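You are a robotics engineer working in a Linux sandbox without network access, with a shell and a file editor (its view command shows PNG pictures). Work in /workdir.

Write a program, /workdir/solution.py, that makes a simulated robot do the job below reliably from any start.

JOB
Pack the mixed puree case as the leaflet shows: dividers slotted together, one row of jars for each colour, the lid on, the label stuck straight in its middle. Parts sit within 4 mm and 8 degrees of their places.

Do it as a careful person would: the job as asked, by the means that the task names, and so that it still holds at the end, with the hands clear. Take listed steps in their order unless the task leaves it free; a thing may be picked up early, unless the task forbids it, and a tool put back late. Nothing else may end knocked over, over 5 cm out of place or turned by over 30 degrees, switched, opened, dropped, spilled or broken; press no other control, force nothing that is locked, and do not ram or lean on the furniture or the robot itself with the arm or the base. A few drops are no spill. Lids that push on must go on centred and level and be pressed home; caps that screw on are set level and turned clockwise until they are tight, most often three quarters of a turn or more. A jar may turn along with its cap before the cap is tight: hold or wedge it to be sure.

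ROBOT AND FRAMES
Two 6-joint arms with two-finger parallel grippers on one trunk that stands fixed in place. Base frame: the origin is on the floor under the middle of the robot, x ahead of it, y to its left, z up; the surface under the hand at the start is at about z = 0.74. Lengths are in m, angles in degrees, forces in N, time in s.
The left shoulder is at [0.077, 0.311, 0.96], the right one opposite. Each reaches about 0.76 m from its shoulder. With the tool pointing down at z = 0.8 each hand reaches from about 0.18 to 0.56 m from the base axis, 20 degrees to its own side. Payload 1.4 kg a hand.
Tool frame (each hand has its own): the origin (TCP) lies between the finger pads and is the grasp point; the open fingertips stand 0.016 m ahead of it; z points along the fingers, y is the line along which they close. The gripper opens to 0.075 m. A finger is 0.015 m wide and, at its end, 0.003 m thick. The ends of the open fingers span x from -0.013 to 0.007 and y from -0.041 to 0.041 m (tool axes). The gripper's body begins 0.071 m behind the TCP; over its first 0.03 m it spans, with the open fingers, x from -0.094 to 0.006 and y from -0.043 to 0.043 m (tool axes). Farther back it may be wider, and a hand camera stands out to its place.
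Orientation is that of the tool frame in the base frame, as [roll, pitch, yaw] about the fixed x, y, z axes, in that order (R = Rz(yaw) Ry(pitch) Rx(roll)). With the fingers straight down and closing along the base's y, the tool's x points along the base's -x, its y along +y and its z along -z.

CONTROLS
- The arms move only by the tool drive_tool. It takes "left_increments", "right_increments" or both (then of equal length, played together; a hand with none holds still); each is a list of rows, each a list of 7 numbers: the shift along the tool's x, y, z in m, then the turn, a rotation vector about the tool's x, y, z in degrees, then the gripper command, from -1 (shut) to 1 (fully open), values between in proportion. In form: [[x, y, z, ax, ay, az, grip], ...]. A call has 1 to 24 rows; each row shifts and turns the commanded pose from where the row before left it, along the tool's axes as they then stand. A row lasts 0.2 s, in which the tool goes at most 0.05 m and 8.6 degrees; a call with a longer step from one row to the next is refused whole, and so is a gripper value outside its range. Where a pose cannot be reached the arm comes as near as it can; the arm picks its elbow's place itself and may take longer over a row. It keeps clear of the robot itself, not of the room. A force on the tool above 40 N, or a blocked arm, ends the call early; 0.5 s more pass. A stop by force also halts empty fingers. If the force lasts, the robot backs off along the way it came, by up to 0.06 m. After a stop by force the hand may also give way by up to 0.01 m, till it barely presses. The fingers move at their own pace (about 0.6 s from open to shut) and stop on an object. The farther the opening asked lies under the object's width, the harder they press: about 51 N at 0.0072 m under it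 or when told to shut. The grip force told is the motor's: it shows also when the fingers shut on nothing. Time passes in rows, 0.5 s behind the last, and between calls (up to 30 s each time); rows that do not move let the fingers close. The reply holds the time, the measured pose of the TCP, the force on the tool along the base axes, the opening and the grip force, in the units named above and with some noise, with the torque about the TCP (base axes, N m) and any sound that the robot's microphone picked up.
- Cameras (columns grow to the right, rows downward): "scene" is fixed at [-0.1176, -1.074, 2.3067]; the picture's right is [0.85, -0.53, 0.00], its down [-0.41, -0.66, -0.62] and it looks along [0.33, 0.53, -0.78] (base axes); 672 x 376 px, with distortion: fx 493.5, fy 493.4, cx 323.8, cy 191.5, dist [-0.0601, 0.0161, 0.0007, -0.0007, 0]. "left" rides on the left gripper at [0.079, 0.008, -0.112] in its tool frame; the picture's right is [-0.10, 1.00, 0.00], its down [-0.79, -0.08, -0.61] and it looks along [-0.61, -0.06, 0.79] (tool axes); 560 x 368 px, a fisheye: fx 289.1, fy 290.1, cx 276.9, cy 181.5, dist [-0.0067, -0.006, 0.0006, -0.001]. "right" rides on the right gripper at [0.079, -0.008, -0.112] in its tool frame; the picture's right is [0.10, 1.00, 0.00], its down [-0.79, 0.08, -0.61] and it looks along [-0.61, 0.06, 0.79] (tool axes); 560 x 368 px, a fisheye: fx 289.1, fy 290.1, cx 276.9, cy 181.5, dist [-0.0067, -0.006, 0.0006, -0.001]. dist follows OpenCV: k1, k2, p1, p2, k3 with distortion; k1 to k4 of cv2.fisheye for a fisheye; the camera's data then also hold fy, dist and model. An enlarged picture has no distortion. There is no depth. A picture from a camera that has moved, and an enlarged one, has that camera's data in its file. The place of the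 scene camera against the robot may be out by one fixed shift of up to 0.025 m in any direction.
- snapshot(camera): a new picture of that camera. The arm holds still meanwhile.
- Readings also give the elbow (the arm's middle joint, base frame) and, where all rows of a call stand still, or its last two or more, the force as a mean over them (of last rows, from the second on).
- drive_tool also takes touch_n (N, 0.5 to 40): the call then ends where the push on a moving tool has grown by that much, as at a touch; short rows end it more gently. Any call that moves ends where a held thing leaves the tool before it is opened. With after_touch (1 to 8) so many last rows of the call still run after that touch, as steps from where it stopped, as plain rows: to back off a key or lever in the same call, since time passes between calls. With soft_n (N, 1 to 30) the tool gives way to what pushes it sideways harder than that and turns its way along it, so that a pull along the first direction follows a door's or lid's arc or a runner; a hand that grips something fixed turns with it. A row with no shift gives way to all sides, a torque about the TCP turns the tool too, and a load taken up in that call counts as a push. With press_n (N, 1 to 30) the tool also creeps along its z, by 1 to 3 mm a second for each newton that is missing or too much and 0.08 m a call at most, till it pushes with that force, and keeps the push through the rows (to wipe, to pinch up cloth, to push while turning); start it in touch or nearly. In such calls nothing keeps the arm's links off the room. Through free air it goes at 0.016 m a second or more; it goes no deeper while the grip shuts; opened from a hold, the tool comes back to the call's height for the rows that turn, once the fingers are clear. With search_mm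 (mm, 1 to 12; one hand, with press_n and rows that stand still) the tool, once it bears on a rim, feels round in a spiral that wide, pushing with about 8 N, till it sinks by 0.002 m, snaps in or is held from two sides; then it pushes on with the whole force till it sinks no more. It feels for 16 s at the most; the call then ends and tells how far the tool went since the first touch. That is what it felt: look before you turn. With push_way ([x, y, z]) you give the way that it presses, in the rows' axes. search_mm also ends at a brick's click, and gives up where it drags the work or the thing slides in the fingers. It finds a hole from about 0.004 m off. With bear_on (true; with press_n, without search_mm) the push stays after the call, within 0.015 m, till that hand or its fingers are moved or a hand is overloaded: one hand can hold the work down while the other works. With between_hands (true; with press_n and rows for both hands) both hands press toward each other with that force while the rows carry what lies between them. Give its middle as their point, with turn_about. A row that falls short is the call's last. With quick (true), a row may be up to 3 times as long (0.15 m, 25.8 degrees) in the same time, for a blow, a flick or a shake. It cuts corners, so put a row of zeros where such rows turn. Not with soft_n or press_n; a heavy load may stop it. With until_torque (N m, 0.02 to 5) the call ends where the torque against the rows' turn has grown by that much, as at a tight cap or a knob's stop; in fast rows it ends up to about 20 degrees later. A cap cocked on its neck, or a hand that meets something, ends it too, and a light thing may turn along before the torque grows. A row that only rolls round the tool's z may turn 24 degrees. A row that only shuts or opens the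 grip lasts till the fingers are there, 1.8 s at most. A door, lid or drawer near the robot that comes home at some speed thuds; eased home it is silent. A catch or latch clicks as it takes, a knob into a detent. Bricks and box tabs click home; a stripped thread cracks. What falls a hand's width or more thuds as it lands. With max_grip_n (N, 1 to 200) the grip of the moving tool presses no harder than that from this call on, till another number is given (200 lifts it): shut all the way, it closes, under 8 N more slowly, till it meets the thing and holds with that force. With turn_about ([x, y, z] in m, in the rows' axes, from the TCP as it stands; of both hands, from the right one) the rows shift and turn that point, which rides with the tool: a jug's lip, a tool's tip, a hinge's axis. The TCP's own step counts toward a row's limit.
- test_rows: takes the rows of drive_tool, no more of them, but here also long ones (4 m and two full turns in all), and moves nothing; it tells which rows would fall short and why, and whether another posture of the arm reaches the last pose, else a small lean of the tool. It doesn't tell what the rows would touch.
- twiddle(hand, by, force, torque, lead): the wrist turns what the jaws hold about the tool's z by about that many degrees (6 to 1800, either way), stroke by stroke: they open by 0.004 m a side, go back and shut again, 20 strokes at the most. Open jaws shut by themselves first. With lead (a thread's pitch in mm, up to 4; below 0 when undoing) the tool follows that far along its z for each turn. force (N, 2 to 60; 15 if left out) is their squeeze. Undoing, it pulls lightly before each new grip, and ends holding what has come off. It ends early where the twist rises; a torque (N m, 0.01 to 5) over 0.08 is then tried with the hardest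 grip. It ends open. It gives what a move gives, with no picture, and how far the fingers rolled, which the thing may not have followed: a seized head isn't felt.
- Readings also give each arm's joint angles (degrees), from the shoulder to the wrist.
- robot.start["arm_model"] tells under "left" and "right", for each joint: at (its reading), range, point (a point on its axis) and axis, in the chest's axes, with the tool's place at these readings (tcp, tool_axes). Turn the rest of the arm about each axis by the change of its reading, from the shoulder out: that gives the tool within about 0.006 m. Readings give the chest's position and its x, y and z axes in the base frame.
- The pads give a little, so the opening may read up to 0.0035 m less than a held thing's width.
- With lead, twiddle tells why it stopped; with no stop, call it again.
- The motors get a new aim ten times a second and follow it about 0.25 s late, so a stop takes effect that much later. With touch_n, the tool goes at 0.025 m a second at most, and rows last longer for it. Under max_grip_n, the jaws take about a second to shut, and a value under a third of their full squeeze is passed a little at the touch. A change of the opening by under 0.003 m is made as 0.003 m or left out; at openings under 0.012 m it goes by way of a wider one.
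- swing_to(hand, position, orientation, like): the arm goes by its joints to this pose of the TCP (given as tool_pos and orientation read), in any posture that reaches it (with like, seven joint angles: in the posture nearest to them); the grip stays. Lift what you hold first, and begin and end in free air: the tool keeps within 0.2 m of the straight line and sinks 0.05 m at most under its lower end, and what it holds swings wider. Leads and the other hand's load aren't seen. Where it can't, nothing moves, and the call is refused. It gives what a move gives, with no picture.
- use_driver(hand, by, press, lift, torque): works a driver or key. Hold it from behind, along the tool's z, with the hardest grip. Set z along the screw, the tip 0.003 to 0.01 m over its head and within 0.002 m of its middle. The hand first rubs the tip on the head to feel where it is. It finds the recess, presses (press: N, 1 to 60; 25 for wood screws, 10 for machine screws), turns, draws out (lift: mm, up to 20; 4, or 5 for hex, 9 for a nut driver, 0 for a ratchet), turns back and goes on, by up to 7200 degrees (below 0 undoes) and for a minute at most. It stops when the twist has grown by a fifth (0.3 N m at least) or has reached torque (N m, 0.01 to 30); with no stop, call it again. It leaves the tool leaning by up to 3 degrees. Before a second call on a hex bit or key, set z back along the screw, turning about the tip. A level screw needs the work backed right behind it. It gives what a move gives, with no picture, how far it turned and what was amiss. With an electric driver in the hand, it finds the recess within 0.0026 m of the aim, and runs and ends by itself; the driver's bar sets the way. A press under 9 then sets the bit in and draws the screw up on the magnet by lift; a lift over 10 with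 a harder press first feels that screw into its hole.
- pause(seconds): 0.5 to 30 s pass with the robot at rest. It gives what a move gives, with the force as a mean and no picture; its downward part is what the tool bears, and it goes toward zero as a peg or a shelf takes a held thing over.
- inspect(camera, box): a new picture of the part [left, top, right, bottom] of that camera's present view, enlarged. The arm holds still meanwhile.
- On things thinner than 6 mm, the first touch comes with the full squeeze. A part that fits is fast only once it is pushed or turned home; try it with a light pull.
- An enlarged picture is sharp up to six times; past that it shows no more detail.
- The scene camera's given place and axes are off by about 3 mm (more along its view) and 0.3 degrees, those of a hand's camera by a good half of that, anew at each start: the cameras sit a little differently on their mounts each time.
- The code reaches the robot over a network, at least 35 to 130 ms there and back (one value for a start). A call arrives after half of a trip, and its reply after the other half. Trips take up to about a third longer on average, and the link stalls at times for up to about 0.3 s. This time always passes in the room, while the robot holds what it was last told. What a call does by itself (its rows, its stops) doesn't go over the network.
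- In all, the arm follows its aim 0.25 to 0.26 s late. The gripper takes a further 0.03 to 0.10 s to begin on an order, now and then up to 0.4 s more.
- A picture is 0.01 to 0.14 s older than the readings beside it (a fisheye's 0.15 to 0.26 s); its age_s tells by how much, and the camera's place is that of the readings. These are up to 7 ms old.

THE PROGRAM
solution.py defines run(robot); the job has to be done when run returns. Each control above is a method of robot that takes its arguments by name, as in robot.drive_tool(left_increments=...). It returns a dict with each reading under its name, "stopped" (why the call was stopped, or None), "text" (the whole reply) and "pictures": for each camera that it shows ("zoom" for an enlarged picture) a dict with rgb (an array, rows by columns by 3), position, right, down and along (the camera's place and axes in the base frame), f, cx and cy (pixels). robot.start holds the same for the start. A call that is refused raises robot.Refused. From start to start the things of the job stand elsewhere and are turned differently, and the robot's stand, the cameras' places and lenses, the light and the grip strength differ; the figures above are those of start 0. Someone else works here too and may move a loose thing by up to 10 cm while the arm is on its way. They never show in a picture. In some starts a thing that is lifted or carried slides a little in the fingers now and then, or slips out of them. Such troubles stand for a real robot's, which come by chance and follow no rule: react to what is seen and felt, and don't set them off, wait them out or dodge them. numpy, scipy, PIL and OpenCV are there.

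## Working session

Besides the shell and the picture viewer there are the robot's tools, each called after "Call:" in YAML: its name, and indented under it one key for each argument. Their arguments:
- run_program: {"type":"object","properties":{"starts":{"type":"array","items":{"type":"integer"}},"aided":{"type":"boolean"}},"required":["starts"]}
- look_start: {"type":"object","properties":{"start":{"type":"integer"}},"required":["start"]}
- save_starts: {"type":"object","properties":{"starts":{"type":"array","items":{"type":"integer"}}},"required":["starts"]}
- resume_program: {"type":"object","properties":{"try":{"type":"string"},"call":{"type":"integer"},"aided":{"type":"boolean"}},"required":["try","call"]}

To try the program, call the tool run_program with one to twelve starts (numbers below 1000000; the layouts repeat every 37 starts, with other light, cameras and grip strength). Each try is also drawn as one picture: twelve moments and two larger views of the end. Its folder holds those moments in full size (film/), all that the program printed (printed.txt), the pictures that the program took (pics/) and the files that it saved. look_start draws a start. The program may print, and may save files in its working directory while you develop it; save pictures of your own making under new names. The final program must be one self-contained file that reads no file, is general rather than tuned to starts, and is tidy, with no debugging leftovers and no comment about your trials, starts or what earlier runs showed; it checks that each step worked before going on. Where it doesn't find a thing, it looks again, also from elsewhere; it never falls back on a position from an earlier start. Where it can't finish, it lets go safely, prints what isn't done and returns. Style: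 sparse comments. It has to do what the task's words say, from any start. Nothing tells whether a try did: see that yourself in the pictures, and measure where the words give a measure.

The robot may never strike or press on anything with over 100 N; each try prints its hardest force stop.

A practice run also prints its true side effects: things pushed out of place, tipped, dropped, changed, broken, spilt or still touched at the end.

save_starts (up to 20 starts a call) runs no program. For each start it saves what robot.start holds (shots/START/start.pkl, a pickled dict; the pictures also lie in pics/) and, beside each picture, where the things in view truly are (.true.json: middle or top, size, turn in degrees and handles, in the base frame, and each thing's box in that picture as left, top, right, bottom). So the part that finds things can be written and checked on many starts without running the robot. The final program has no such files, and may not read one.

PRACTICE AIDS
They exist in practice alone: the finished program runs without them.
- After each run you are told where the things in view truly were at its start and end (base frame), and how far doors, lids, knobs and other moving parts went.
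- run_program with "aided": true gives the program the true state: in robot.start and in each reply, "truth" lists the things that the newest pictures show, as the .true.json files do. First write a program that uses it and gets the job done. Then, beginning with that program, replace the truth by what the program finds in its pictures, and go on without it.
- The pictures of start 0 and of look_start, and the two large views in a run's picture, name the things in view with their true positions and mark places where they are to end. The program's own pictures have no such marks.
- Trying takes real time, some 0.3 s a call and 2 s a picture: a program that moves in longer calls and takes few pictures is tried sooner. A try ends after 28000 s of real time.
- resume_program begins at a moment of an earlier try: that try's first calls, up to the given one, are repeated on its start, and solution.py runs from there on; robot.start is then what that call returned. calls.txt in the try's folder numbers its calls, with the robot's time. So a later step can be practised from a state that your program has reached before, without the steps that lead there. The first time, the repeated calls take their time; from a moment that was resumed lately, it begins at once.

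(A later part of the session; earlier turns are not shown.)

```bash
cd /workdir; cat src/strips.py src/jars.py src/job.py
```

```text
SIDEWAYS = (0, .0025, -.0025, .005, -.005)


class Dividers(Bench):
    """Takes the strips from their rack and slots them into the case."""

    def seat(self, strip):
        c = self.case
        if strip.long:
            return pose([0, (strip.index - .5) * c.PITCH, c.FLOOR + strip.h])
        return pose([(strip.index - 3) * c.PITCH, 0, c.FLOOR + strip.h], rz(np.pi / 2))

    def strip_seats(self, strip, G):
        """The strip's poses in the case that a hand at G on it can reach, the best first."""
        arm, C = self.right, self.where(self.case)
        seats = [T for T in (self.seat(strip), self.seat(strip) @ HALF_TURN) if self.reaches(arm, C @ T @ G, .09)
                 and self.fits(arm, self.room(arm, [strip], True), C @ T @ G, .012, .003)]
        return sorted(seats, key=lambda T: -arm.solve(raised(C @ T @ G, .05))[1])

    def plan_strip(self, strip):
        """The hand's poses on a strip that also reach its place, the best first."""
        arm, start = self.right, self.where(strip)
        room = self.room(arm, [strip], alone=True)
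        options = [(abs(tilt - 13) / 15 + back / .04, tilt, back) for tilt in range(0, 51, 5)
                   for back in ((.016, .0285, .04, .075) if strip.long else (.005, .057))]
        for _, tilt, back in sorted(options):
            G = pose([-back, 0, -.017], aim(0, D(tilt))) @ inv(TIP)
            if not self.strip_seats(strip, G):
                continue
            grips = [F @ G for F in (pose(), HALF_TURN) if self.reaches(arm, start @ F @ G, .085) and self.fits(arm, room, start @ F @ G, .02, .003)]
            if grips:
                return sorted(grips, key=lambda G: -arm.solve(start @ G)[1])
        return []

    def fetch_strip(self, strip):
        arm = self.right
        arm.fingers(.075)
        self.confirm(arm, self.rack, self.look(arm, self.where(strip)[:3, 3], .2, 0, 28))
        grips = self.plan_strip(strip)
        if not grips:
            raise Trouble(f'the place of the {strip.name} is out of reach')
        G = grips[0]
        arm.fingers(.02)
        self.travel(arm, raised(self.where(strip) @ G, .04))
        if not self.check(self.picture(arm), self.rack, .35):
            raise Trouble('the rack is not where it was')
        T = self.where(strip) @ G
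        arm.line(T, .008)
        arm.settle(T, .0012)
        if not .001 < arm.fingers(0, 50, 4) < .005:
            arm.fingers(.02)
            raise Trouble(f'the fingers missed the {strip.name}')
        self.take(arm, strip)
        self.rack.strips.remove(strip)
        arm.line(raised(arm.tool(), .075), .012)

    def slot_strip(self, strip):
        """Dip the near end in, move it to its wall, then level the strip and lower it."""
        arm, rim = self.right, self.case.H - self.case.FLOOR
        seat = max((self.seat(strip) @ F for F in (pose(), HALF_TURN)),
                   key=lambda T: arm.solve(raised(self.where(self.case) @ T @ inv(arm.in_hand), .05))[1])
        near = np.sign(arm.in_hand[0, 0])
        corner = pose([near * strip.a, 0, -strip.h])

        def goal(height, side=0., out=.0005, lean=0.):
            T = self.where(self.case) @ seat @ corner @ pose([near * out, side, height], ry(near * lean))
            return T @ inv(corner) @ inv(arm.in_hand)

        def dipped(height, side=0., out=-.0015):
            return goal(height, side, out, .014 / (2 * strip.a))
        self.travel(arm, dipped(rim + .016))
        self.line_up(arm)
        point = apply(arm.in_hand, corner[:3, 3])
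        side = self.feel_down(arm, dipped, rim + .008, rim - .005, point, SIDEWAYS)
        arm.through([dipped(rim - .007, side, .0025), goal(rim - .011, side, .002)], .003)
        LOG('entered', arm.miss(goal(rim - .011, side, .002), point)[0] * 1e3)
        self.picture(arm)
        self.feel_down(arm, goal, rim - .012, 0, arm.in_hand[:3, 3], SIDEWAYS, .004)
        arm.fingers(.014)
        arm.held = None
        self.packed[strip] = seat
        self.cal.loosen('case')
        arm.line(raised(arm.tool(), .07), .012)

    def pack_strip(self):
        strip = next(s for s in self.strips if s not in self.packed)
        if not self.right.held:
            self.fetch_strip(strip)
        self.slot_strip(strip)
        self.right.fingers(.075)
        self.confirm(self.right, self.case, self.look(self.right, self.where(self.case)[:3, 3] + [0, 0, .06], .22, 0, 25))


PAD = pose([-.004, 0, .008])
TILTS = (8, 16, 24, 32, 40, 48, 56, 64)
WIDE_JAWS, EASED_JAWS = .064, .048
AROUND = .002 * np.array([(0, 0), (1, 1), (-1, -1), (1, -1), (-1, 1)])


def on_cap(P, heading, tilt):
    """The hand's pose on the cap of a jar that stands at P."""
    lowest = min(.008 / np.cos(D(tilt)), .01 / np.sin(D(tilt)))
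    return pose(np.add(P, [0, 0, .0562 + lowest]), aim(heading, D(tilt))) @ inv(PAD)


class Jars(Dividers):
    """Carries the jars into their cells, by way of the table where no one arm can."""

    def cells(self, colour):
        c = self.case
        row = self.far_side * (1 - list(Jar.HUES).index(colour))
        return [pose([(i - 1.5) * c.PITCH, row * c.PITCH, c.FLOOR]) for i in range(4)]

    def holds(self, arm, room, P, opening, drops=(0,), rise=.095):
        """For each tilt, the best way to hold a jar at P: its cost, heading and height."""
        for tilt in TILTS if np.hypot(P[0] - .06, P[1] - .3 * SIDE[arm.hand]) < .73 else ():
            best = 9,
            for turn in sorted(range(-90, 91, 10), key=abs):
                heading = radial(arm.hand, P) + D(turn)
                T = on_cap(P, heading, tilt)
                cost = abs(turn) / 90 + abs(tilt - 16) / 30
                if cost > best[0] or not self.reaches(arm, T, rise):
                    continue
                for drop in drops:
                    gap = self.leeway(arm, room, raised(T, drop), opening)
                    if gap > .0008:
                        best = min(best, (cost + drop / .006 + .003 / gap, heading, drop))
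            if len(best) == 3:
                yield (arm, tilt), best

    def picks(self, jar, P=None):
        P = self.where(jar)[:3, 3] if P is None else P
        return dict(way for arm in self.arms.values() for way in self.holds(arm, self.room(arm, [jar], True), P, WIDE_JAWS + .004))

    def puts(self, cell):
        P = (self.where(self.case) @ cell)[:3, 3]
        for arm in (self.right, self.left):
            yield from self.holds(arm, self.room(arm, alone=True), P, EASED_JAWS - .002, np.arange(0, .019, .003), .09)

    def free_spots(self, jar):
        """Clear places on the table, well inside the ground that the job's things stood on."""
        room = self.room(self.left, [jar], True)
        hull = ConvexHull(self.ground).equations
        spots = [np.array([x, y, TABLE]) for x in np.arange(.25, self.where(self.case)[0, 3] + .03, .025)
                 for y in np.arange(-.25, .45, .025)]
        return [P for P in spots if (hull[:, :2] @ P[:2] + hull[:, 2]).max() < 0
                and room.gap(np.array([[*P[:2], z, .0255] for z in (.75, .79)]), 0) > .035]

    def plan_detour(self, jar, picks, puts):
        """A spot where one hold can set the jar down and another can take it on."""
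        def rough(P):
            return min(max(np.hypot(P[0] - .06, P[1] - .3 * SIDE[arm.hand]), .38) for arm, _ in picks) ** 2 + \
                min(max(np.hypot(P[0] - .06, P[1] - .3 * SIDE[arm.hand]), .38) for arm, _ in puts) ** 2
        plans = []
        for P in sorted(self.free_spots(jar), key=rough)[:40:2]:
            there = self.picks(jar, P)
            first, second = [[(ways[k][0] + there[k][0], k) for k in ways if k in there] for ways in (picks, puts)]
            if first and second:
                cost, key = min(first, key=lambda way: way[0])
                plans.append((cost + min(way[0] for way in second), key, P, there[key][1]))
            if len(plans) == 4:
                break
        return min(plans, key=lambda plan: plan[0])[1:] if plans else None

    def lift_jar(self, arm, jar, heading, tilt):
        self.park(arm.partner)
        arm.fingers(WIDE_JAWS)
        P = self.where(jar)[:3, 3]
        shot = self.look(arm, P + [0, 0, .05], .19, np.degrees(heading - radial(arm.hand, P)), min(tilt + 25, 60))
        self.cal.loosen(jar.name)
        if not self.check(shot, jar, .55):
            raise Trouble(f'the {jar.name} is not where it was')
        self.travel(arm, raised(on_cap(self.where(jar)[:3, 3], heading, tilt), .035))
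        arm.line(raised(on_cap(self.where(jar)[:3, 3], heading, tilt), .002), .008)
        self.cal.loosen(jar.name)
        if not self.check(self.picture(arm), jar, .4):
            raise Trouble(f'the {jar.name} is not between the fingers')
        T = on_cap(self.where(jar)[:3, 3], heading, tilt)
        arm.settle(T, .0015)
        LOG('on cap', arm.miss(T)[0] * 1e3)
        width = arm.fingers(0, 50, 4)
        LOG('width', width)
        if not .04 < width < .047:
            arm.fingers(WIDE_JAWS, rows=3)
            raise Trouble(f'the fingers missed the cap of the {jar.name}')
        self.take(arm, jar)
        self.standing.remove(jar)
        arm.line(raised(arm.tool(), .09), .012)

    def upright(self, arm, P, heading):
        """The hand's pose that has the held jar standing at P."""
        axis = arm.in_hand[:3, 2]
        tilt = np.arctan2(-axis[0], -axis[2])
        R = aim(heading, tilt)
        return pose(P - R @ arm.in_hand[:3, 3], R)

    def cell_jar(self, arm, jar, cell, heading, drop):
        def goal(height, offset=(0, 0)):
            return self.upright(arm, apply(self.where(self.case) @ cell, [*offset, height]), heading)
        self.travel(arm, goal(.088))
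        self.line_up(arm)
        inward = -np.sign(cell[:2, 3]) * (abs(cell[:2, 3]) > .05)
        self.feel_down(arm, goal, .08, .063, arm.in_hand[:3, 3], AROUND + .002 * inward, .004)
        self.feel_down(arm, goal, .06, drop, arm.in_hand[:3, 3], AROUND - .001 * inward, .004)
        self.packed[jar] = cell
        self.let_go(arm, EASED_JAWS)
        self.cal.loosen('case')
        arm.line(raised(arm.tool(), .06), .01)
        shot = self.look(arm, self.where(jar)[:3, 3] + [0, 0, .068], .24, 0, 30)
        self.confirm(arm, self.case, shot)
        if not jar.shows_cap(shot, self.where(jar)):
            raise Trouble(f'the {jar.name} is not seen in its cell')

    def stand_jar(self, arm, jar, P, heading):
        self.travel(arm, self.upright(arm, P + [0, 0, .088], heading))
        self.measure_held(self.picture(arm))
        arm.through([self.upright(arm, P + [0, 0, z], heading) for z in (.012, -.001)], .007)
        self.let_go(arm, WIDE_JAWS)
        self.stand(jar, pose(P))
        arm.line(raised(arm.tool(), .06), .01)
        if not self.check(self.picture(arm), jar, .55):
            raise Trouble(f'the {jar.name} does not stand where it was put')

    def open_cells(self, colour):
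        return [c for c in self.cells(colour) if not any(np.allclose(c, T) for T in self.packed.values())]

    def count_cells(self, shots):
        """Bring the list of packed jars in line with the caps that are seen in the cells."""
        for colour in Jar.HUES:
            jars = [jar for jar in self.jars if jar.colour == colour and jar not in (self.left.held, self.right.held)]
            known = [self.packed.pop(jar) for jar in jars if jar in self.packed]
            jars.sort(key=lambda jar: jar in self.standing)
            for cell in self.cells(colour):
                seen = {jars[0].shows_cap(shot, self.where(self.case) @ cell) for shot in shots} if jars else {False}
                if True in seen or (False not in seen and any(np.allclose(cell, T) for T in known)):
                    self.packed[jars.pop(0)] = cell
        self.standing = [thing for thing in self.standing if thing not in self.packed]

    def unload_jar(self, arm):
        """Find a cell, else a free spot, for the jar that a hand still holds."""
        jar, axis = arm.held, arm.in_hand[:3, 2]
        key = arm, min(TILTS, key=lambda tilt: abs(D(tilt) - np.arctan2(-axis[0], -axis[2])))
        ways = [(puts[key], cell) for cell in self.open_cells(jar.colour) for puts in [dict(self.puts(cell))] if key in puts]
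        if ways and self.troubles < 3:
            way, cell = min(ways, key=lambda w: w[0])
            return self.cell_jar(arm, jar, cell, *way[1:])
        for P in sorted(self.free_spots(jar), key=lambda P: np.linalg.norm(P - arm.tool()[:3, 3])):
            there = self.picks(jar, P)
            if key in there:
                return self.stand_jar(arm, jar, P, there[key][1])
        raise Trouble(f'there is nowhere to put the {jar.name}')

    def pack_jar(self):
        """Bring the next jar into its row, or a step nearer to it."""
        for arm in self.arms.values():
            if arm.held:
                return self.unload_jar(arm)
        colour = next(jar.colour for jar in self.jars if jar not in self.packed)
        jars = [jar for jar in self.standing if isinstance(jar, Jar) and jar.colour == colour]
        if not jars:
            raise Trouble(f'a {colour} jar is not to be seen')
        cells = self.open_cells(colour)
        picks, puts = [self.picks(jar) for jar in jars], [dict(self.puts(cell)) for cell in cells]
        best = [[min(((a[k][0] + b[k][0], k) for k in a if k in b), key=lambda way: way[0], default=(15, None))
                 for b in puts] for a in picks]
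        costs = np.array([[way[0] for way in row] for row in best])
        i, j = min(zip(*linear_sum_assignment(costs)), key=lambda pair: costs[pair] + 50 * (not picks[pair[0]]))
        key = best[i][j][1]
        if key:
            LOG('direct', jars[i].name, key[0].hand, key[1], picks[i][key], puts[j][key], cells[j][:2, 3] * 1e3)
            self.lift_jar(key[0], jars[i], picks[i][key][1], key[1])
            self.cell_jar(key[0], jars[i], cells[j], *puts[j][key][1:])
            return
        plan = picks[i] and puts[j] and self.plan_detour(jars[i], picks[i], puts[j])
        if not plan:
            raise Trouble(f'there is no way to bring the {jars[i].name} to its cell')
        key, P, heading = plan
        LOG('detour', jars[i].name, key[0].hand, key[1], P * 1e3)
        self.lift_jar(key[0], jars[i], picks[i][key][1], key[1])
        self.stand_jar(key[0], jars[i], P, heading)


class Job(Shifting):
    def take_stock(self):
        """Get clear, then look anew at whatever may have changed."""
        for arm in sorted(self.arms.values(), key=lambda arm: arm.tool()[2, 3], reverse=self.troubles % 3 < 2):
            self.withdraw(arm)
            self.park(arm)
        free = [arm for arm in (self.right, self.left) if not arm.held]
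        close, wide = [], []
        for arm in free:
            arm.fingers(.075)
            if self.lid_on:
                continue
            self.cal.loosen('case', .004, .03)
            close += self.circle(arm, self.case, [(0, 33, .26), (20, 25, .24)])
            if len(free) == 2:
                wide += self.tour(arm, WIDE + MORE[:2])
            self.park(arm)
        if wide:
            self.count_cells(close)
            self.count_jars(close + wide)
        if not self.lid_on:
            self.arrange()

    def progress(self):
        return len(self.packed) + self.lid_on + self.closed + self.laid + self.stuck

    def next_step(self):
        if any(strip not in self.packed for strip in self.strips):
            return self.pack_strip
        if any(jar not in self.packed for jar in self.jars) and not self.lid_on:
            return self.pack_jar
        return self.stick_label if self.closed else self.close_case

    def work(self):
        """Take the steps in their order; after trouble, take stock and go on."""
        self.troubles, prepare = 0, self.arrange
        for _ in range(90):
            before = self.progress()
            try:
                if prepare:
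                    prepare()
                prepare = None
                LOG('state', self)
                self.next_step()()
            except (Trouble, self.robot.Refused) as why:
                LOG('note', 'trouble', str(why))
                self.troubles, prepare = self.troubles + 1, self.take_stock
                if self.troubles > 5:
                    raise
            if self.stuck:
                return
            if self.progress() > before:
                self.troubles = 0
        raise Trouble('the work does not get on')
```

```bash
cd /workdir; cat src/lid.py src/label.py
```

```text
LID_DEEP, DIPS = .017, D([12, 18, 24, 30, 36, 42])
IN_GRIP = np.diag([.004, .004, .004, .09, .05, .05]) ** 2


def hinges():
    """Places where the lid's skirt can lie on the lower finger; x points along the fingers."""
    for k, (a, b) in enumerate([(Lid.B, Lid.A), (Lid.A, Lid.B)] * 2):
        for along, turn in product(np.linspace(.02 - b, b - .02, 2 * int(b / .03)), D(range(-45, 46, 15))):
            yield pose(R=rz((k + 1) * np.pi / 2)) @ pose([-a, along, -Lid.H], rz(turn))


def on_skirt(hinge, roll, dip=0., half=Lid.H / 2):
    return hinge @ pose(R=ry(dip)) @ pose([LID_DEEP, 0, half], pinch(0, 0, roll)) @ pose([.003, 0, -.016])


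def lid_jaws(dip):
    """The opening at which both fingers touch the level lid."""
    return (Lid.H + LID_DEEP * np.sin(dip)) / np.cos(dip)


def backed(T, by, up=0.):
    return shifted(T, [*-by * T[:2, 2] / np.hypot(*T[:2, 2]), up])


class Closing(Jars):
    """Takes the lid by its edge, hooks the far corner on the case and lets it down."""

    def lid_path(self, in_hand, seat, slope):
        """The hand's poses: beside the case, over it, dipped, hooked, let down and drawn away."""
        corner = np.sign(inv(in_hand)[:2, 3])
        far = pose([*-corner * [Lid.A - Lid.WALL, Lid.B - Lid.WALL], -Lid.H])
        lean = rotmat(slope * np.r_[corner[::-1] * [Lid.A, -Lid.B], 0] / np.hypot(Lid.A, Lid.B))
        poses = [self.where(self.case) @ seat @ pose([*-corner * np.add(Case.OUTER, out), height - Lid.WALL], lean) @ inv(in_hand @ far)
                 for height, out in ((.025, -.03), (.012, .005), (-.016, .005), (-.016, -.002), (-.025, -.002))]
        return poses + [backed(poses[-1], .035, .004)]

    def lid_puts(self, in_hand, room=None):
        """The ways to put the held lid on: cost, seat and slope."""
        arm, room = self.right, room or self.room(self.right, alone=True)
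        for F in (pose(), HALF_TURN):
            seat = pose([0, 0, Case.H + Lid.WALL]) @ F
            for slope in D([9, 11, 13, 16]):
                path = self.lid_path(in_hand, seat, slope)
                if all(self.allows(arm, room, T, .036, .001) for T in path):
                    yield slope / D(5) + .05 / min(arm.solve(T)[1] for T in path), seat, slope
                    break

    def lid_lift(self, hinge, roll, dip, carry):
        """The hand's poses that raise the lid's edge until the lid lies flat between the fingers."""
        poses = []
        for s in np.linspace(0, 1, 4):
            raise_ = pose([.16 * (1 - np.cos(s * carry)), 0, .16 * np.sin(s * carry)])
            poses.append(self.where(self.lid) @ on_skirt(hinge @ raise_, roll, dip + s * (carry - dip), lid_jaws((1 - s) * dip) / 2))
        return poses + [raised(poses[-1], .05 + .1 * carry)]

    def lid_pick(self, room, hinge, roll):
        """The least dips of the hand for taking the lid at a place and for carrying it off, or None."""
        arm, L = self.right, self.where(self.lid)
        for dip in DIPS:
            T, opening = L @ on_skirt(hinge, roll, dip, lid_jaws(dip) / 2), lid_jaws(dip) + .012
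            if all(self.allows(arm, room, P, opening, .002) for P in (T, backed(T, .03, .004), backed(T, .03, .05))):
                for carry in DIPS:
                    if all(self.allows(arm, room, T, .04, .002) for T in self.lid_lift(hinge, roll, dip, carry)):
                        return dip, carry
                return None
        return None

    def lid_holds(self):
        room = self.room(self.right, [self.lid, self.case], True)
        return [hold for hold in product(hinges(), D([90, -90])) if self.lid_pick(room, *hold)]

    def lid_plans(self, holds):
        room = self.room(self.right, [self.lid], True)
        for hinge, roll in holds:
            put = min((way[0] for way in self.lid_puts(inv(on_skirt(hinge, roll)), room)), default=None)
            dips = put and self.lid_pick(room, hinge, roll)
            if dips:
                yield put + sum(dips) / D(15) + abs(wrap(yaw_of(hinge), np.pi / 2)), hinge, roll, *dips

    def fetch_lid(self):
        arm = self.right
        arm.fingers(.075)
        self.cal.loosen('lid')
        self.circle(arm, self.lid, [(20, 30, .28), (0, 40, .24)])
        plan = min(self.lid_plans(self.lid_holds()), key=lambda plan: plan[0], default=None)
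        if plan is None:
            raise Trouble('there is no way to take the lid to the case')
        _, hinge, roll, dip, carry = plan
        LOG('note', 'lid plan', self.where(self.lid) @ hinge, np.degrees([roll, dip, carry]))
        G = on_skirt(hinge, roll, dip, lid_jaws(dip) / 2)
        arm.fingers(lid_jaws(dip) + .012)
        self.travel(arm, backed(self.where(self.lid) @ G, .03, .05))
        if not self.check(self.picture(arm), self.lid, .4):
            raise Trouble('the lid is not where it was')
        T = self.where(self.lid) @ G
        arm.line(backed(T, .03, .004), .008)
        arm.settle(backed(T, .025, .002), .0015)
        self.picture(arm)
        arm.line(T, .005)
        arm.settle(T, .0015)
        self.picture(arm)
        width = arm.fingers(0, 9, 5)
        LOG('width', width, lid_jaws(dip))
        self.picture(arm)
        if width < .022:
            arm.fingers(lid_jaws(dip) + .012, rows=3)
            arm.line(backed(T, .03, .004), .008)
            raise Trouble('the fingers missed the lid')
        path = self.lid_lift(hinge, roll, dip, carry)
        arm.held, arm.in_hand = self.lid, inv(on_skirt(hinge, roll))
        self.standing.remove(self.lid)
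        arm.through(path[1:-1], .006)
        LOG('width', arm.opening, arm.fingers(0, 25, 3))
        self.picture(arm)
        arm.line(path[-1], .01)
        LOG('width', arm.opening)
        self.picture(arm)

    def watch(self, arm, shot, spread):
        """Measure how a hand holds its thing, in a picture from the other hand."""
        fit = fit_thing(shot, arm.held, inv(shot.camera()) @ arm.tool() @ arm.in_hand, seen_from(arm.in_hand, spread))
        LOG('watch', arm.held.name, fit)
        if not fit or fit['share'] < .5:
            raise Trouble(f'the {arm.held.name} is not seen in the hand')
        arm.in_hand = inv(arm.tool()) @ shot.camera() @ fit['T']

    def put_lid(self):
        arm, eye = self.right, self.left
        ways = list(self.lid_puts(arm.in_hand))
        if not ways:
            raise Trouble('the lid does not reach the case')
        _, seat, slope = min(ways, key=lambda way: way[0])

        def goal(k):
            return self.lid_path(arm.in_hand, seat, slope)[k]
        self.stand_by(eye, self.case, .32, 30, lambda: [goal(0), goal(4)])
        self.travel(arm, goal(0))
        self.watch(arm, self.picture(eye), IN_GRIP)
        arm.line(goal(1), .008)
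        self.watch(arm, self.picture(eye), IN_GRIP / 9)
        point = apply(arm.in_hand, -np.sign(inv(arm.in_hand)[:3, 3]) * [Lid.A, Lid.B, 0])
        arm.settle(goal(1), .002, point)
        for k in (2, 3, 4):
            arm.line(goal(k), .003)
            LOG('lid', k, arm.miss(goal(k), point)[0] * 1e3, arm.miss(goal(k))[0] * 1e3)
            before = arm.in_hand
            self.watch(arm, self.picture(eye), IN_GRIP / 9)
            arm.in_hand = before
        T = goal(5)
        self.let_go(arm, .036)
        self.lid.z = self.lid.level = TABLE + Case.H + Lid.WALL
        self.stand(self.lid, self.where(self.case), .003)
        self.lid_on = True
        arm.line(T, .005)
        self.withdraw(arm)

    def lid_corners(self):
        """Where the lid lies on the case: places near its corners, and its shift from the case's middle."""
        arm = self.right
        arm.fingers(.075)
        for turn in (0, 30, -30):
            C = raised(self.where(self.case), Case.H + Lid.WALL)
            shot = self.look(arm, C[:3, 3], .28, turn, 25)
            spread = np.diag([.005, .005, .009, .06, .05, .03]) ** 2
            fit = fit_thing(shot, self.lid, inv(shot.camera()) @ raised(C, .006), spread)
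            LOG('lid on', fit)
            if fit and fit['share'] > .7:
                L = shot.camera() @ fit['T']
                self.stand(self.lid, L, .003)
                return apply(L, [[x, y, 0] for x in (-.1, .1) for y in (-.07, .07)]), (L - C)[:3, 3] * [1, 1, 0]
            if self.spot(self.lid, [shot]):
                self.stand(self.case, self.where(self.lid))
        raise Trouble('the lid is not seen on the case')

    def seat_lid(self):
        """Work the lid down where it rides high, then press it home."""
        self.park(self.left)
        for _ in range(5):
            corners, shift = self.lid_corners()
            LOG('corners', (corners[:, 2] - self.lid.z) * 1e3, shift * 1e3)
            if corners[:, 2].max() < self.lid.z + .004:
                self.press([corners.mean(0)], .014)
                self.closed = self.lid_corners()[0][:, 2].max() < self.lid.z + .003
                if self.closed:
                    return
            else:
                high = corners[corners[:, 2] > corners[:, 2].max() - .005].mean(0)
                self.press([(high + corners.mean(0)) / 2], .007, -shift * (1 + .004 / (np.linalg.norm(shift) + .001)))
        raise Trouble('the lid does not go home')

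    def close_case(self):
        if not self.lid_on:
            if not self.right.held:
                self.fetch_lid()
            self.put_lid()
        self.seat_lid()


LABEL_JAWS, FLAP = .024, -.0127
ON_FINGER = np.diag([.003, .003, .002, .1, .1, .1]) ** 2
ON_LID = np.diag([.003, .003, .0003, .15, .01, .04]) ** 2


def on_label(side, turn, roll, dip=0., twist=0.):
    """The hand's pose on a near corner of the label; the twist starts the peel."""
    return pose([side * .028, -.025, 0], ry(-side * twist) @ rx(-dip) @ pinch(np.pi / 2 + turn, 0, roll)) @ inv(TIP)


def laying(grip, dip, slope, height=0.):
    """The hand's pose over the label's place, with the flap at a dip and the rest sloping down to the far edge."""
    run = Label.B - FLAP
    return pose([0, Label.B - run * np.cos(slope), height + run * np.sin(slope)], rx(-dip)) @ pose([0, -FLAP, 0]) @ grip


def undrooped(in_hand):
    """The hand's pose on the held label's flap, and the angle by which the rest droops."""
    up = np.array([0, np.sign(in_hand[1, 2]), 0])
    along = in_hand[:3, 0] * [1, 0, 1] / np.hypot(in_hand[0, 0], in_hand[2, 0])
    grip = pose([0, FLAP, 0]) @ inv(pose(apply(in_hand, [0, FLAP, 0]), np.c_[along, np.cross(up, along), up]))
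    return grip, -np.arcsin((grip @ in_hand)[2, 1])


class Labelling(Closing):
    """Peels the label off by a corner and rolls it onto the lid."""

    def label_path(self, place, grip, dip):
        """The hand's poses: high over the lid, far edge down, laid up to the flap, drawn away."""
        poses = [place @ laying(grip, dip, slope, height) for slope, height in ((dip, .022), (dip, 0), (0, .001))]
        return poses + [backed(poses[-1], .03, .008)]

    def label_plans(self, top):
        """The ways to bring the label to a lid that lies at top: cost, pinch, turn on the lid and dip there."""
        arm, W = self.left, self.where(self.label)
        room, lid = self.room(arm, [self.label], True), Room([(top, Lid.solids[0])], [], [])
        for side, turn, roll in product((-1, 1), D(range(-8, 41, 8)), D([90, -90])):
            grip = side, side * turn, roll
            T = W @ on_label(*grip, D(25), D(9))
            poses = [backed(T, .035), T, raised(T, .05), W @ on_label(*grip, D(25), D(18))]
            if not (self.reaches(arm, poses[3]) and all(self.allows(arm, room, P, LABEL_JAWS, .002) for P in poses[:3])):
                continue
            for F, dip in product((pose(), HALF_TURN), D([29, 36, 43])):
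                path = self.label_path(top @ F, on_label(*grip), dip)
                space = min(arm.solve(P)[1] for P in poses + path)
                if space > self.margin and self.fits(arm, lid, raised(path[2], .004), .008, .002):
                    yield .1 / space + abs(turn - D(8)) + 3 * dip, grip, F, dip

    def peel(self, W, grip):
        """Lift the pinched corner in small steps; whether the label came along."""
        arm = self.left
        for twist in D([9, 18]):
            for height in (.006, .012, .018, .025, .032, .04):
                T = raised(W @ on_label(*grip, D(25), twist), height)
                arm.line(T, .003)
                LOG('peel', height, arm.miss(T, TIP[:3, 3])[0] * 1e3)
                if arm.miss(T, TIP[:3, 3])[0][2] > .008:
                    break
            else:
                return True
        return False

    def fetch_label(self):
        arm = self.left
        arm.fingers(.075)
        self.cal.loosen('label', .004, .03)
        self.circle(arm, self.label, [(-25, 35, .18), (20, 42, .18)])
        plan = min(self.label_plans(self.where(self.lid)), key=lambda plan: plan[0], default=None)
        if plan is None:
            raise Trouble('there is no way to take the label to the lid')
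        _, grip, self.label_turn, self.label_dip = plan
        LOG('note', 'label plan', self.where(self.label), grip[0], np.degrees([*grip[1:], self.label_dip]))
        G = raised(on_label(*grip, D(25), D(9)), -.002)
        arm.fingers(LABEL_JAWS)
        self.travel(arm, backed(self.where(self.label) @ G, .045, .03))
        if not self.check(self.picture(arm), self.label, .5):
            raise Trouble('the label is not where it was')
        W = self.where(self.label)
        arm.line(backed(W @ G, .03), .008)
        arm.settle(backed(W @ G, .03), .002)
        arm.line(W @ G, .004)
        arm.settle(W @ G, .0015, TIP[:3, 3])
        self.picture(arm)
        arm.fingers(0, 50, 4)
        if not self.peel(W, grip):
            arm.line(W @ G, .004)
            arm.fingers(LABEL_JAWS, rows=3)
            arm.line(backed(W @ G, .035), .006)
            raise Trouble('the label does not come off its feeder')
        arm.held, arm.in_hand = self.label, inv(on_label(*grip))
        self.standing.remove(self.label)
        arm.line(raised(W @ G, .06), .006)
        self.picture(arm)

    def sight_label(self, shot, M, spread, pivot, part):
        """Fit the label beyond y = part, likely at M from its place with a spread about a pivot; None if it isn't seen."""
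        T, cov = self.cal.expect(shot, 'lid')
        lid = fit_thing(shot, self.lid, T, 4 * cov)
        if not lid or lid['share'] < .5:
            raise Trouble('the lid is not where it was')
        place = lid['T'] @ self.label_turn
        fit = fit_thing(shot, Label(part), place @ M, seen_from(pose(-pivot), spread))
        LOG('sight', lid, fit, *([inv(place) @ fit['T'] @ pose([0, Label.B, 0])] if fit else []))
        return inv(place) @ fit['T'] if fit and fit['share'] > .6 else None

    def lay_label(self):
        """Set the far edge down and lower the rest onto the lid, keeping the edge on its line by sight."""
        arm, eye, dip = self.left, self.right, self.label_dip

        def ahead():
            return self.label_path(self.where(self.lid) @ self.label_turn, inv(arm.in_hand), dip)
        LOG('state', self)
        self.stand_by(eye, self.lid, .24, 12, lambda: ahead()[::2])
        self.travel(arm, ahead()[0])
        place, far = self.where(self.lid) @ self.label_turn, np.array([0, Label.B, 0])
        for height, scale in ((.009, 1), (.004, .3), (0, .3)):
            M = self.sight_label(self.picture(eye), inv(place) @ arm.tool() @ arm.in_hand, scale ** 2 * ON_FINGER,
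                                 inv(arm.in_hand)[:3, 3], -Label.B if scale == 1 else FLAP)
            if M is None:
                raise Trouble('the label is not seen in the hand')
            arm.in_hand = inv(arm.tool()) @ place @ M
            grip, droop = undrooped(arm.in_hand)
            T = place @ laying(grip, dip, dip + droop, height)
            arm.line(T, .003)
            arm.settle(T, .0007, apply(arm.in_hand, far))
            LOG('hover', np.degrees(droop), arm.miss(T, apply(arm.in_hand, far))[0] @ place[:3, :3] * 1e3)
        fix = np.zeros(3)
        for slope in (dip + droop) * np.array([.8, .55, .3, 0, 0]):
            T = place @ pose(fix) @ laying(grip, dip, slope, .001)
            arm.line(T, .002)
            arm.settle(T, .0007, TIP[:3, 3], 4)
            M = self.sight_label(self.picture(eye), pose(far, rx(-slope / 2)) @ pose(-far), ON_LID, far, -FLAP)
            miss = arm.miss(T, TIP[:3, 3])[0] @ place[:3, :3]
            LOG('lay', np.degrees(slope), fix * 1e3, miss * 1e3)
            if M is not None:
                fix = np.clip(fix - .8 * (apply(M, far) - far + miss) * [1, 1, 0], -.003, .003)
        self.let_go(arm, .012)
        self.laid = True
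        arm.line(backed(arm.tool(), .03, .008), .003)
        self.withdraw(arm)

    def inspect_label(self):
        """How far the label lies from its place, in metres and in radians."""
        eye = self.right
        eye.fingers(.075)
        self.park(self.left)
        for turn in (0, 35, -35):
            shot, = self.circle(eye, self.lid, [(turn, 15, .24)])
            M = self.sight_label(shot, pose(), np.diag([.005, .005, .001, .03, .03, .08]) ** 2, np.zeros(3), -Label.B)
            if M is not None:
                LOG('laid', M)
                return np.hypot(*M[:2, 3]), abs(yaw_of(M))
        raise Trouble('the label is not seen in the middle of the lid')

    def stick_label(self):
        if not self.laid:
            if not self.left.held:
                self.fetch_label()
            self.lay_label()
        self.inspect_label()
        spots = sorted(product(np.linspace(-.03, .03, 4), repeat=2), key=lambda p: np.hypot(*p))
        self.press(apply(self.where(self.lid), [[x, y, 0] for x, y in spots]), .008)
        shift, turn = self.inspect_label()
        self.stuck = True
        if shift > .004 or turn > D(8):
            print(f'Not done: the label is stuck {shift * 1000:.0f} mm and {np.degrees(turn):.0f} degrees from its place.')
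```

```bash
cd /workdir; cat src/models.py src/shot.py
```

```text
def block(x0, x1, y0, y1, z0, z1):
    return np.array([[x0 + x1, y0 + y1, z0 + z1], [x1 - x0, y1 - y0, z1 - z0]]) / 2


def mix(shot, weights):
    return shot.rgb @ np.float32(weights)


class Thing:
    """A thing's edges for the cameras and its solids for the hands, in its own frame."""
    z, strong, noise, enough, weight = TABLE, .25, 1., 30, 0.
    lift, likely, near, share, slack = 0., .3, 1., .7, 1.

    def maps(self, shot):
        return [shot.blue]


class Case(Thing):
    name, pattern, level, yaws = 'case', CASE_PATTERN, .815, range(0, 180, 5)
    A, B, H, FLOOR, PITCH = .1125, .084, .075, .004, .057
    OUTER, likely = (.1205, .088), .22
    solids = [block(-.1205, .1205, -.088, .088, 0, FLOOR), block(-.1205, .1205, B, .088, 0, H),
              block(-.1205, .1205, -.088, -B, 0, H), block(A, .1205, -.088, .088, 0, H), block(-.1205, -A, -.088, .088, 0, H)]

    def edges(self, eye):
        a, b, h = self.A, self.B, self.H
        E = [edge([-a + .004, s * b, h], [a - .004, s * b, h], [0, s, 0]) for s in (1, -1)]
        E += [edge([s * a, y0, h], [s * a, y1, h], [s, 0, 0]) for s in (1, -1)
              for y0, y1 in ((-b + .003, -.035), (-.021, .021), (.035, b - .003))]
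        return np.concatenate(E)


class Strip(Thing):
    """The origin is the middle of the top edge."""
    enough, weight, width = 12, .01, .0023

    def __init__(self, index):
        self.index, self.long = index, index < 2
        self.name = f'{"long" if self.long else "short"} strip {index + 1 - 2 * (not self.long)}'
        self.a, self.h = (.115, .048) if self.long else (.0825, .05)
        self.in_rack = pose([0, RACK[index][0], .008 + self.h])
        self.solids = [block(-self.a, self.a, -.0015, .0015, -self.h, 0)]

    def top(self):
        cuts = [-.111, -.064, -.05, -.007, .007, .05, .064, .111] if self.long else [-.079, .079]
        return np.concatenate([edge([x0, 0, 0], [x1, 0, 0], [0, 1, 0], 0, .003) for x0, x1 in zip(cuts[::2], cuts[1::2])])

    def held(self, first, shot, T):
        """The strip's pose in the hand: flat between the pads, its side measured on its top edge."""
        across = np.array([0, np.sign(T[1, 1]), 0])
        along = T[:3, 0] * [1, 0, 1] / np.hypot(T[0, 0], T[2, 0])
        T = inv(shot.mount) @ pose(T[:3, 3] * [1, 0, 1], np.c_[along, across, np.cross(along, across)])
        fit = track(shot, T, self.top(), [shot.blue], shot.free, np.diag([.3, 1, .3, 1, 1, 5]) ** 2 * 1e-6)
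        LOG('held', self.name, fit)
        return shot.mount @ fit['T'] if fit and fit['share'] > .6 else None

    def ends(self, eye, depth):
        E = []
        for s in (1, -1):
            y = np.sign(eye[1]) * (.0015 if s * eye[0] < self.a else -.0015)
            E.append(edge([s * self.a, y, -.004], [s * self.a, y, -depth], [-s, 0, 0], 1, step=.003))
        return np.concatenate(E)

    def edges(self, eye):
        return np.r_[self.top(), self.ends(eye, .03)]

    def maps(self, shot):
        return [shot.blue, 1.5 * mix(shot, [1, 0, -1])]


def moved(E, T):
    return np.c_[apply(T, E[:, :3]), E[:, 3:6] @ T[:3, :3].T, E[:, 6:9] @ T[:3, :3].T, E[:, 9:]]


class Rack(Thing):
    name, pattern, level, yaws = 'rack', RACK_PATTERN, .797, range(-140, -40, 3)
    solids = [block(-.078, .078, -.078, .078, 0, .008), block(-.058, .058, -.073, .073, 0, .026)]
    GROUND, enough, maps = (.125, .09), 15, Strip.maps

    def __init__(self, strips):
        self.strips = list(strips)

    def edges(self, eye):
        return np.concatenate([moved(s.edges(apply(inv(s.in_rack), eye)), s.in_rack) for s in self.strips])


class Jar(Thing):
    PROFILE = [(.068, 0), (.068, .021), (.0665, .022), (.055, .022), (.046, .0255), (.004, .0255), (0, .022), (0, 0)]
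    ROUND = np.array([rz(t)[:, 0] for t in np.linspace(0, 2 * np.pi, 48, endpoint=False)])
    HUES = {'purple': (.6, -1), 'green': (-1, .4), 'orange': (1, .1)}
    strong, noise, slack, enough, weight, width = .15, 1.5, 1.5, 16, .17, .044
    solids = [block(-.02, .02, -.02, .02, 0, .068)]

    def __init__(self, colour, index):
        self.colour, self.name = colour, f'{colour} jar {index + 1}'

    def edges(self, eye):
        out, round_ = self.ROUND, self.ROUND @ rz(np.pi / 2).T
        E = [np.c_[r * out + [0, 0, z], round_, -out, np.zeros((48, 2))] for z, r in self.PROFILE[1:-1]]
        for z0, z1, r in ((.056, .066, .022), (.006, .036, .0255)):
            for s in (1, -1):
                a = np.arctan2(eye[1], eye[0]) + s * np.arccos(min(1, r / np.hypot(*eye[:2])))
                n = np.array([np.cos(a), np.sin(a), 0])
                E.append(edge(r * n + [0, 0, z0], r * n + [0, 0, z1], -n, step=.003))
        E = np.concatenate(E)
        ray = [0, 0, .04] - eye
        across = np.linalg.svd(ray[None])[2][1:]
        flat = (E[:, :3] - eye) @ across.T / ((E[:, :3] - eye) @ ray)[:, None] * (ray @ ray)
        hull = ConvexHull(flat).equations
        gap = flat @ hull[:, :2].T + hull[:, 2]
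        normal = hull[np.argmax(gap, 1), :2] @ across
        tangent = E[:, 3:6] @ across.T @ across
        along = abs((normal * tangent).sum(1)) < .25 * np.linalg.norm(tangent, axis=1)
        E[:, 6:9] = -normal
        cap = np.c_[.0213 * out + [0, 0, .0677], round_, -out, np.ones(48), np.zeros(48)]
        opaque = abs(E[:, 2] - .046) > .008
        return np.r_[E[(gap.max(1) > -.00008) & along & opaque], cap[out @ -ray > .4 * np.hypot(*ray[:2])]]

    def maps(self, shot):
        a, b = self.HUES[self.colour]
        return [np.clip(a * shot.rg + b * shot.gb, 0, 1.1), np.log(shot.rgb.mean(2) + .08)]

    def held(self, first, shot, T):
        """The jar's pose in the hand, from how its print and cap have moved since the first picture."""
        eye = apply(inv(T), shot.mount[:3, 3])
        z = np.arange(.005, .068, .0013)
        line = [*zip(np.interp(z, *np.transpose(self.PROFILE[-2:0:-1])), z), *[(r, .068) for r in np.arange(-.024, -.017, .0013)]]
        turns = np.arctan2(eye[1], eye[0]) + np.linspace(-.8, .8, 18)
        return slide(first, shot, T, np.array([rz(t) @ [r, 0, z] for t in turns for r, z in line]), self.maps)

    def shows_cap(self, shot, T):
        """Whether the picture has the cap of this colour where pose T has it; None if that's hidden."""
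        out = self.ROUND
        hue, seen = shot.at(shot.colour(self.colour), apply(T, .012 * out + [0, 0, .068]))
        if seen.mean() < .6:
            return None
        E = np.c_[.0213 * out + [0, 0, .0677], out @ rz(np.pi / 2).T, -out, np.ones(48), np.zeros(48)]
        spread = np.diag([2, 2, 1.5, 1, 1, 1]) ** 2 * 1e-6
        fit = track(shot, inv(shot.camera()) @ T, E, self.maps(shot), shot.free, spread, .12, 1.5, 1.2)
        LOG('cap', self.name, fit, hue.mean(), seen.mean())
        return bool(fit) and fit['count'] >= 13 and fit['odd'] < 4 and hue[seen].mean() > .7


class Lid(Thing):
    """The origin is the middle of the top face."""
    name, pattern, level, yaws = 'lid', LID_PATTERN, .7965, range(0, 180, 5)
    A, B, BAND, H, WALL = .125, .0927, .0705, .028, .003
    GROUND, z, lift, strong, weight, width = (.135, .103), .7965, .001, .1, .05, .028
    solids = [block(-A, A, -B, B, -H, 0)]

    def edges(self, eye):
        a, b, c, h = self.A, self.B, self.BAND, self.H
        E = []
        for s in (1, -1):
            E += [edge([-a + .004, s * y, 0], [a - .004, s * y, 0], [0, side, 0], step=.007) for y, side in ((c, -s), (b, s))]
            E += [edge([s * a, t * (c + .003), 0], [s * a, t * (b - .003), 0], [s, 0, 0]) for t in (1, -1)]
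            if s * eye[1] > b + .04:
                E.append(edge([-a + .004, s * b, -h], [a - .004, s * b, -h], [0, 0, 1], step=.01))
            if s * eye[0] > a + .04:
                E.append(edge([s * a, -b + .004, -h], [s * a, b - .004, -h], [0, 0, 1], step=.01))
            elif s * eye[0] < a - .01:
                E.append(edge([s * a, -c + .004, 0], [s * a, c - .004, 0], [-s, 0, 0]))
        return np.concatenate(E)

    def maps(self, shot):
        return [mix(shot, [1, -1, 0])]


class Label(Thing):
    """The origin is the label's middle; y points to the top of its text."""
    name, pattern, level, yaws = 'label', LABEL_PATTERN, .815, range(-126, -50, 6)
    A, B, GROUND = .038, .038, (.065, .1)
    z, lift, strong, noise, near, share = .815, .002, .4, 2., .28, .8
    solids, width = [block(-A, A, -B, B, -.001, 0)], 0

    def __init__(self, part=-B):
        self.part = part
        self.enough = .45 * len(self.edges(None))

    def edges(self, eye):
        """The outline of the part beyond y = self.part."""
        a, b = self.A, self.B
        E = [edge([-a + .002, s * b, 0], [a - .002, s * b, 0], [0, -s, 0], step=.003) for s in (1, -1) if s * b >= self.part]
        return np.concatenate(E + [edge([s * a, self.part + .002, 0], [s * a, b - .002, 0], [-s, 0, 0], step=.003) for s in (1, -1)])


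DISPENSER = block(-.052, .052, -.012, .085, -.075, -.001)


def fit_thing(shot, thing, T, cov):
    """Track a thing from its likely pose in the camera; None where the picture doesn't bear it out."""
    fit = track(shot, T, thing.edges(inv(T)[:3, 3]), thing.maps(shot), shot.free, cov, thing.strong, thing.noise, thing.slack)
    return fit if fit and fit['count'] >= thing.enough else None


def find_jars(shots, colour, count=6):
    """Places where the pictures agree on a cap of that colour, with the share of agreement."""
    top = floor_grid(TABLE + .068, (.1, .85, -.62, .6))
    r = np.hypot(*np.mgrid[-11:12, -11:12]) * CELL
    disc, ring = [(m / m.sum()).astype(np.float32) for m in (r < .0185, (r > .026) & (r < .032))]
    total, weight, views = 0, 1e-6, 0
    for shot in shots:
        cap, seen = shot.at(shot.colour(colour), top)
        eye = shot.camera()[:3, 3]
        slant = (eye[2] - top[..., 2]) / np.linalg.norm(top - eye, axis=-1)
        w = (cv2.filter2D(seen.astype(np.float32), -1, disc) > .97) * (slant > .42) * slant ** 2
        body, below = shot.at(shot.colour('tinted'), top - [0, 0, .045])
        score = cv2.filter2D(cap, -1, disc) - .3 * cv2.filter2D(cap * seen, -1, ring) - .5 * (1 - body) * below
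        total, weight, views = total + w * score, weight + w, views + (w > 0)
    score = (total / (weight + .05)).astype(np.float32)
    return [(v, top[i, j, :2], views[i, j]) for i, j, v in peaks(score, count, .045)]


def finger_outline(half):
    """Corners of one finger (tool axes) at half an opening."""
    return np.array([[x, half + y, z] for z, back, thick in FINGER for x, y in ((.006, 0), (.006, thick), (back, 0), (back, thick * .6))])


FINGER = [(.016, -.008, .003), (.005, -.016, .005), (-.005, -.022, .0075), (-.015, -.028, .0105),
          (-.03, -.037, .0165), (-.045, -.055, .022), (-.062, -.09, .025)]
OUTLINE_SHIFT = [.0001, -.0004, -.0025]


class Shot(View):
    """A hand camera's picture with colour maps, and the part of it that the hand leaves free."""

    def __init__(self, pic, arm):
        super().__init__(pic)
        self.hand, self.arm, self.link = arm.hand, arm, arm.link()
        self.free = np.ones((self.h, self.w), np.float32)
        for side in (1, -1):
            self.hide(apply(inv(self.mount), finger_outline(arm.opening / 2) * [1, side, 1]), 5)
        self.hide(apply(inv(self.mount), [[x, y, z] for x in (-.094, .006) for y in np.linspace(-.05, .05, 7)
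                                          for z in (-.064, -.11)]), 5)
        if self.model == 'fisheye':
            u, v = np.meshgrid(np.arange(self.w) - self.c[0], np.arange(self.h) - self.c[1])
            self.free[np.hypot(u, v) > 1.02 * self.f[0]] = 0
        rgb = cv2.GaussianBlur(self.raw.astype(np.float32), (0, 0), .6)
        px = rgb[::3, ::3][self.free[::3, ::3] > 0]
        grey = np.full(3, 110, np.float32)
        for limit in (.3, .15):
            n = px / grey
            plain = (np.ptp(n, axis=1) < limit * n.max(1)) & (px.mean(1) > 45) & (px.max(1) < 235)
            if plain.sum() > 50:
                tint = np.median(px[plain] / px[plain].mean(1, keepdims=True), axis=0)
                grey = 110 * tint
        self.rgb = rgb / grey
        log = np.log(self.rgb + .08)
        self.rg, self.gb = log[..., 0] - log[..., 1], log[..., 1] - log[..., 2]
        self.blue = np.ascontiguousarray(self.rgb[..., 2])
        self.looks = {}

    @property
    def mount(self):
        return self.arm.mount

    def hide(self, P, margin):
        hull = cv2.convexHull(np.clip(self.project(P), -2000, 2000).astype(np.int32))
        cv2.fillPoly(self.free, [hull], 0)
        cv2.polylines(self.free, [hull], True, 0, 2 * margin)

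    def camera(self):
        return true_tool(self.hand, self.link, self.arm.err) @ self.mount

    def in_sight(self, Q):
        uv = self.project(Q)
        inside = (Q[..., 2] > .01) & (uv > 0).all(-1) & (uv < [self.w - 1, self.h - 1]).all(-1)
        return uv, inside & (sample(self.free, uv) > .99)

    def at(self, img, P):
        """A map's values at points in the room, and whether each is in sight."""
        uv, seen = self.in_sight(apply(inv(self.camera()), P))
        return sample(img, uv), seen

    def colour(self, name):
        """How much each pixel has a named look, from 0 to 1."""
        if name not in self.looks:
            rg, gb = self.rg, self.gb
            margin = {'purple': lambda: np.minimum(-gb - .2, rg - .08),
                      'green': lambda: np.minimum(gb - .22, -rg - .2),
                      'orange': lambda: np.minimum(rg - .44, gb - .25),
                      'brown': lambda: np.minimum(np.minimum(rg - .08, .46 - rg), gb - .2),
                      'teal': lambda: np.minimum(-rg - .13, .2 - abs(gb)),
                      'tinted': lambda: np.hypot(rg, gb) - .27,
                      'white': lambda: np.log(self.rgb.min(2) + .08) / 16,
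                      'line': lambda: cv2.morphologyEx(self.blue, cv2.MORPH_TOPHAT, np.ones((9, 9))) / 4 - .07}[name]()
            self.looks[name] = np.clip(.5 + margin / .12, 0, 1)
        return self.looks[name]


def true_mount(shots):
    """The camera's pose on the hand, from the outline of the open fingers in some pictures."""
    E = []
    for s in (1, -1):
        for (z0, b0, t0), (z1, b1, t1) in zip(FINGER[:4], FINGER[1:]):
            E.append(edge([.006, s * (.0375 + t0), z0], [.006, s * (.0375 + t1), z1], [0, s, 0], step=.002))
            E.append(edge([b0, s * .0375, z0], [b1, s * .0375, z1], [0, -s, 0], step=.002))
    E = np.concatenate(E)
    E[:, :3] += OUTLINE_SHIFT
    grey = np.median([shot.rgb.mean(2) for shot in shots], 0)
    fit = track(shots[0], inv(shots[0].mount), E, [grey], np.ones_like(grey), np.diag([3, 3, 3, 3, 3, 3]) ** 2 * 1e-6, .15, slack=1.5)
    LOG('mount', shots[0].hand, fit)
    return inv(fit['T']) if fit and fit['share'] > .7 else shots[0].mount


def slide(before, after, T, P, maps):
    """How a held thing at T (tool axes) has slid between the pads, from its points P in two pictures."""
    def values(shot, blur, moves):
        uv = shot.project(np.array([apply(inv(shot.mount) @ move(*m) @ T, P) for m in moves]))
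        v = np.hstack([sample(cv2.GaussianBlur(m, (0, 0), blur) - cv2.GaussianBlur(m, (0, 0), 3 * blur), uv) for m in maps(shot)])
        v = np.tanh(v / .08)
        return v / (np.linalg.norm(v, axis=1, keepdims=True) + 1e-6)

    def move(down, across, turn):
        return pose([-.004, 0, .008], ry(turn)) @ pose([.004, 0, -.008] - down * T[:3, 2] + across * np.cross([0, 1, 0], T[:3, 2]))
    P = P[before.in_sight(apply(inv(before.mount) @ T, P))[1]]
    best, grid = np.array([.002, 0, 0]), np.mgrid[-5:8, -1:2, -10:11].reshape(3, -1).T * [.001, .0006, .03]
    for blur, span in ((1.3, 1), (.8, .2)):
        moves = np.r_[[[0, 0, 0]], best + span * grid]
        match = values(after, blur, moves) @ values(before, blur, moves[:1])[0]
        best = moves[np.argmax(match - .015 * np.hypot(1, np.linalg.norm(moves / [.003, .0005, .04], axis=1)))]
    LOG('slide', best * [1e3, 1e3, 57.3], match[0], match.max())
    if match.max() < .35:
        return None
    return move(*best) @ T if match.max() > match[0] + .04 else T
```

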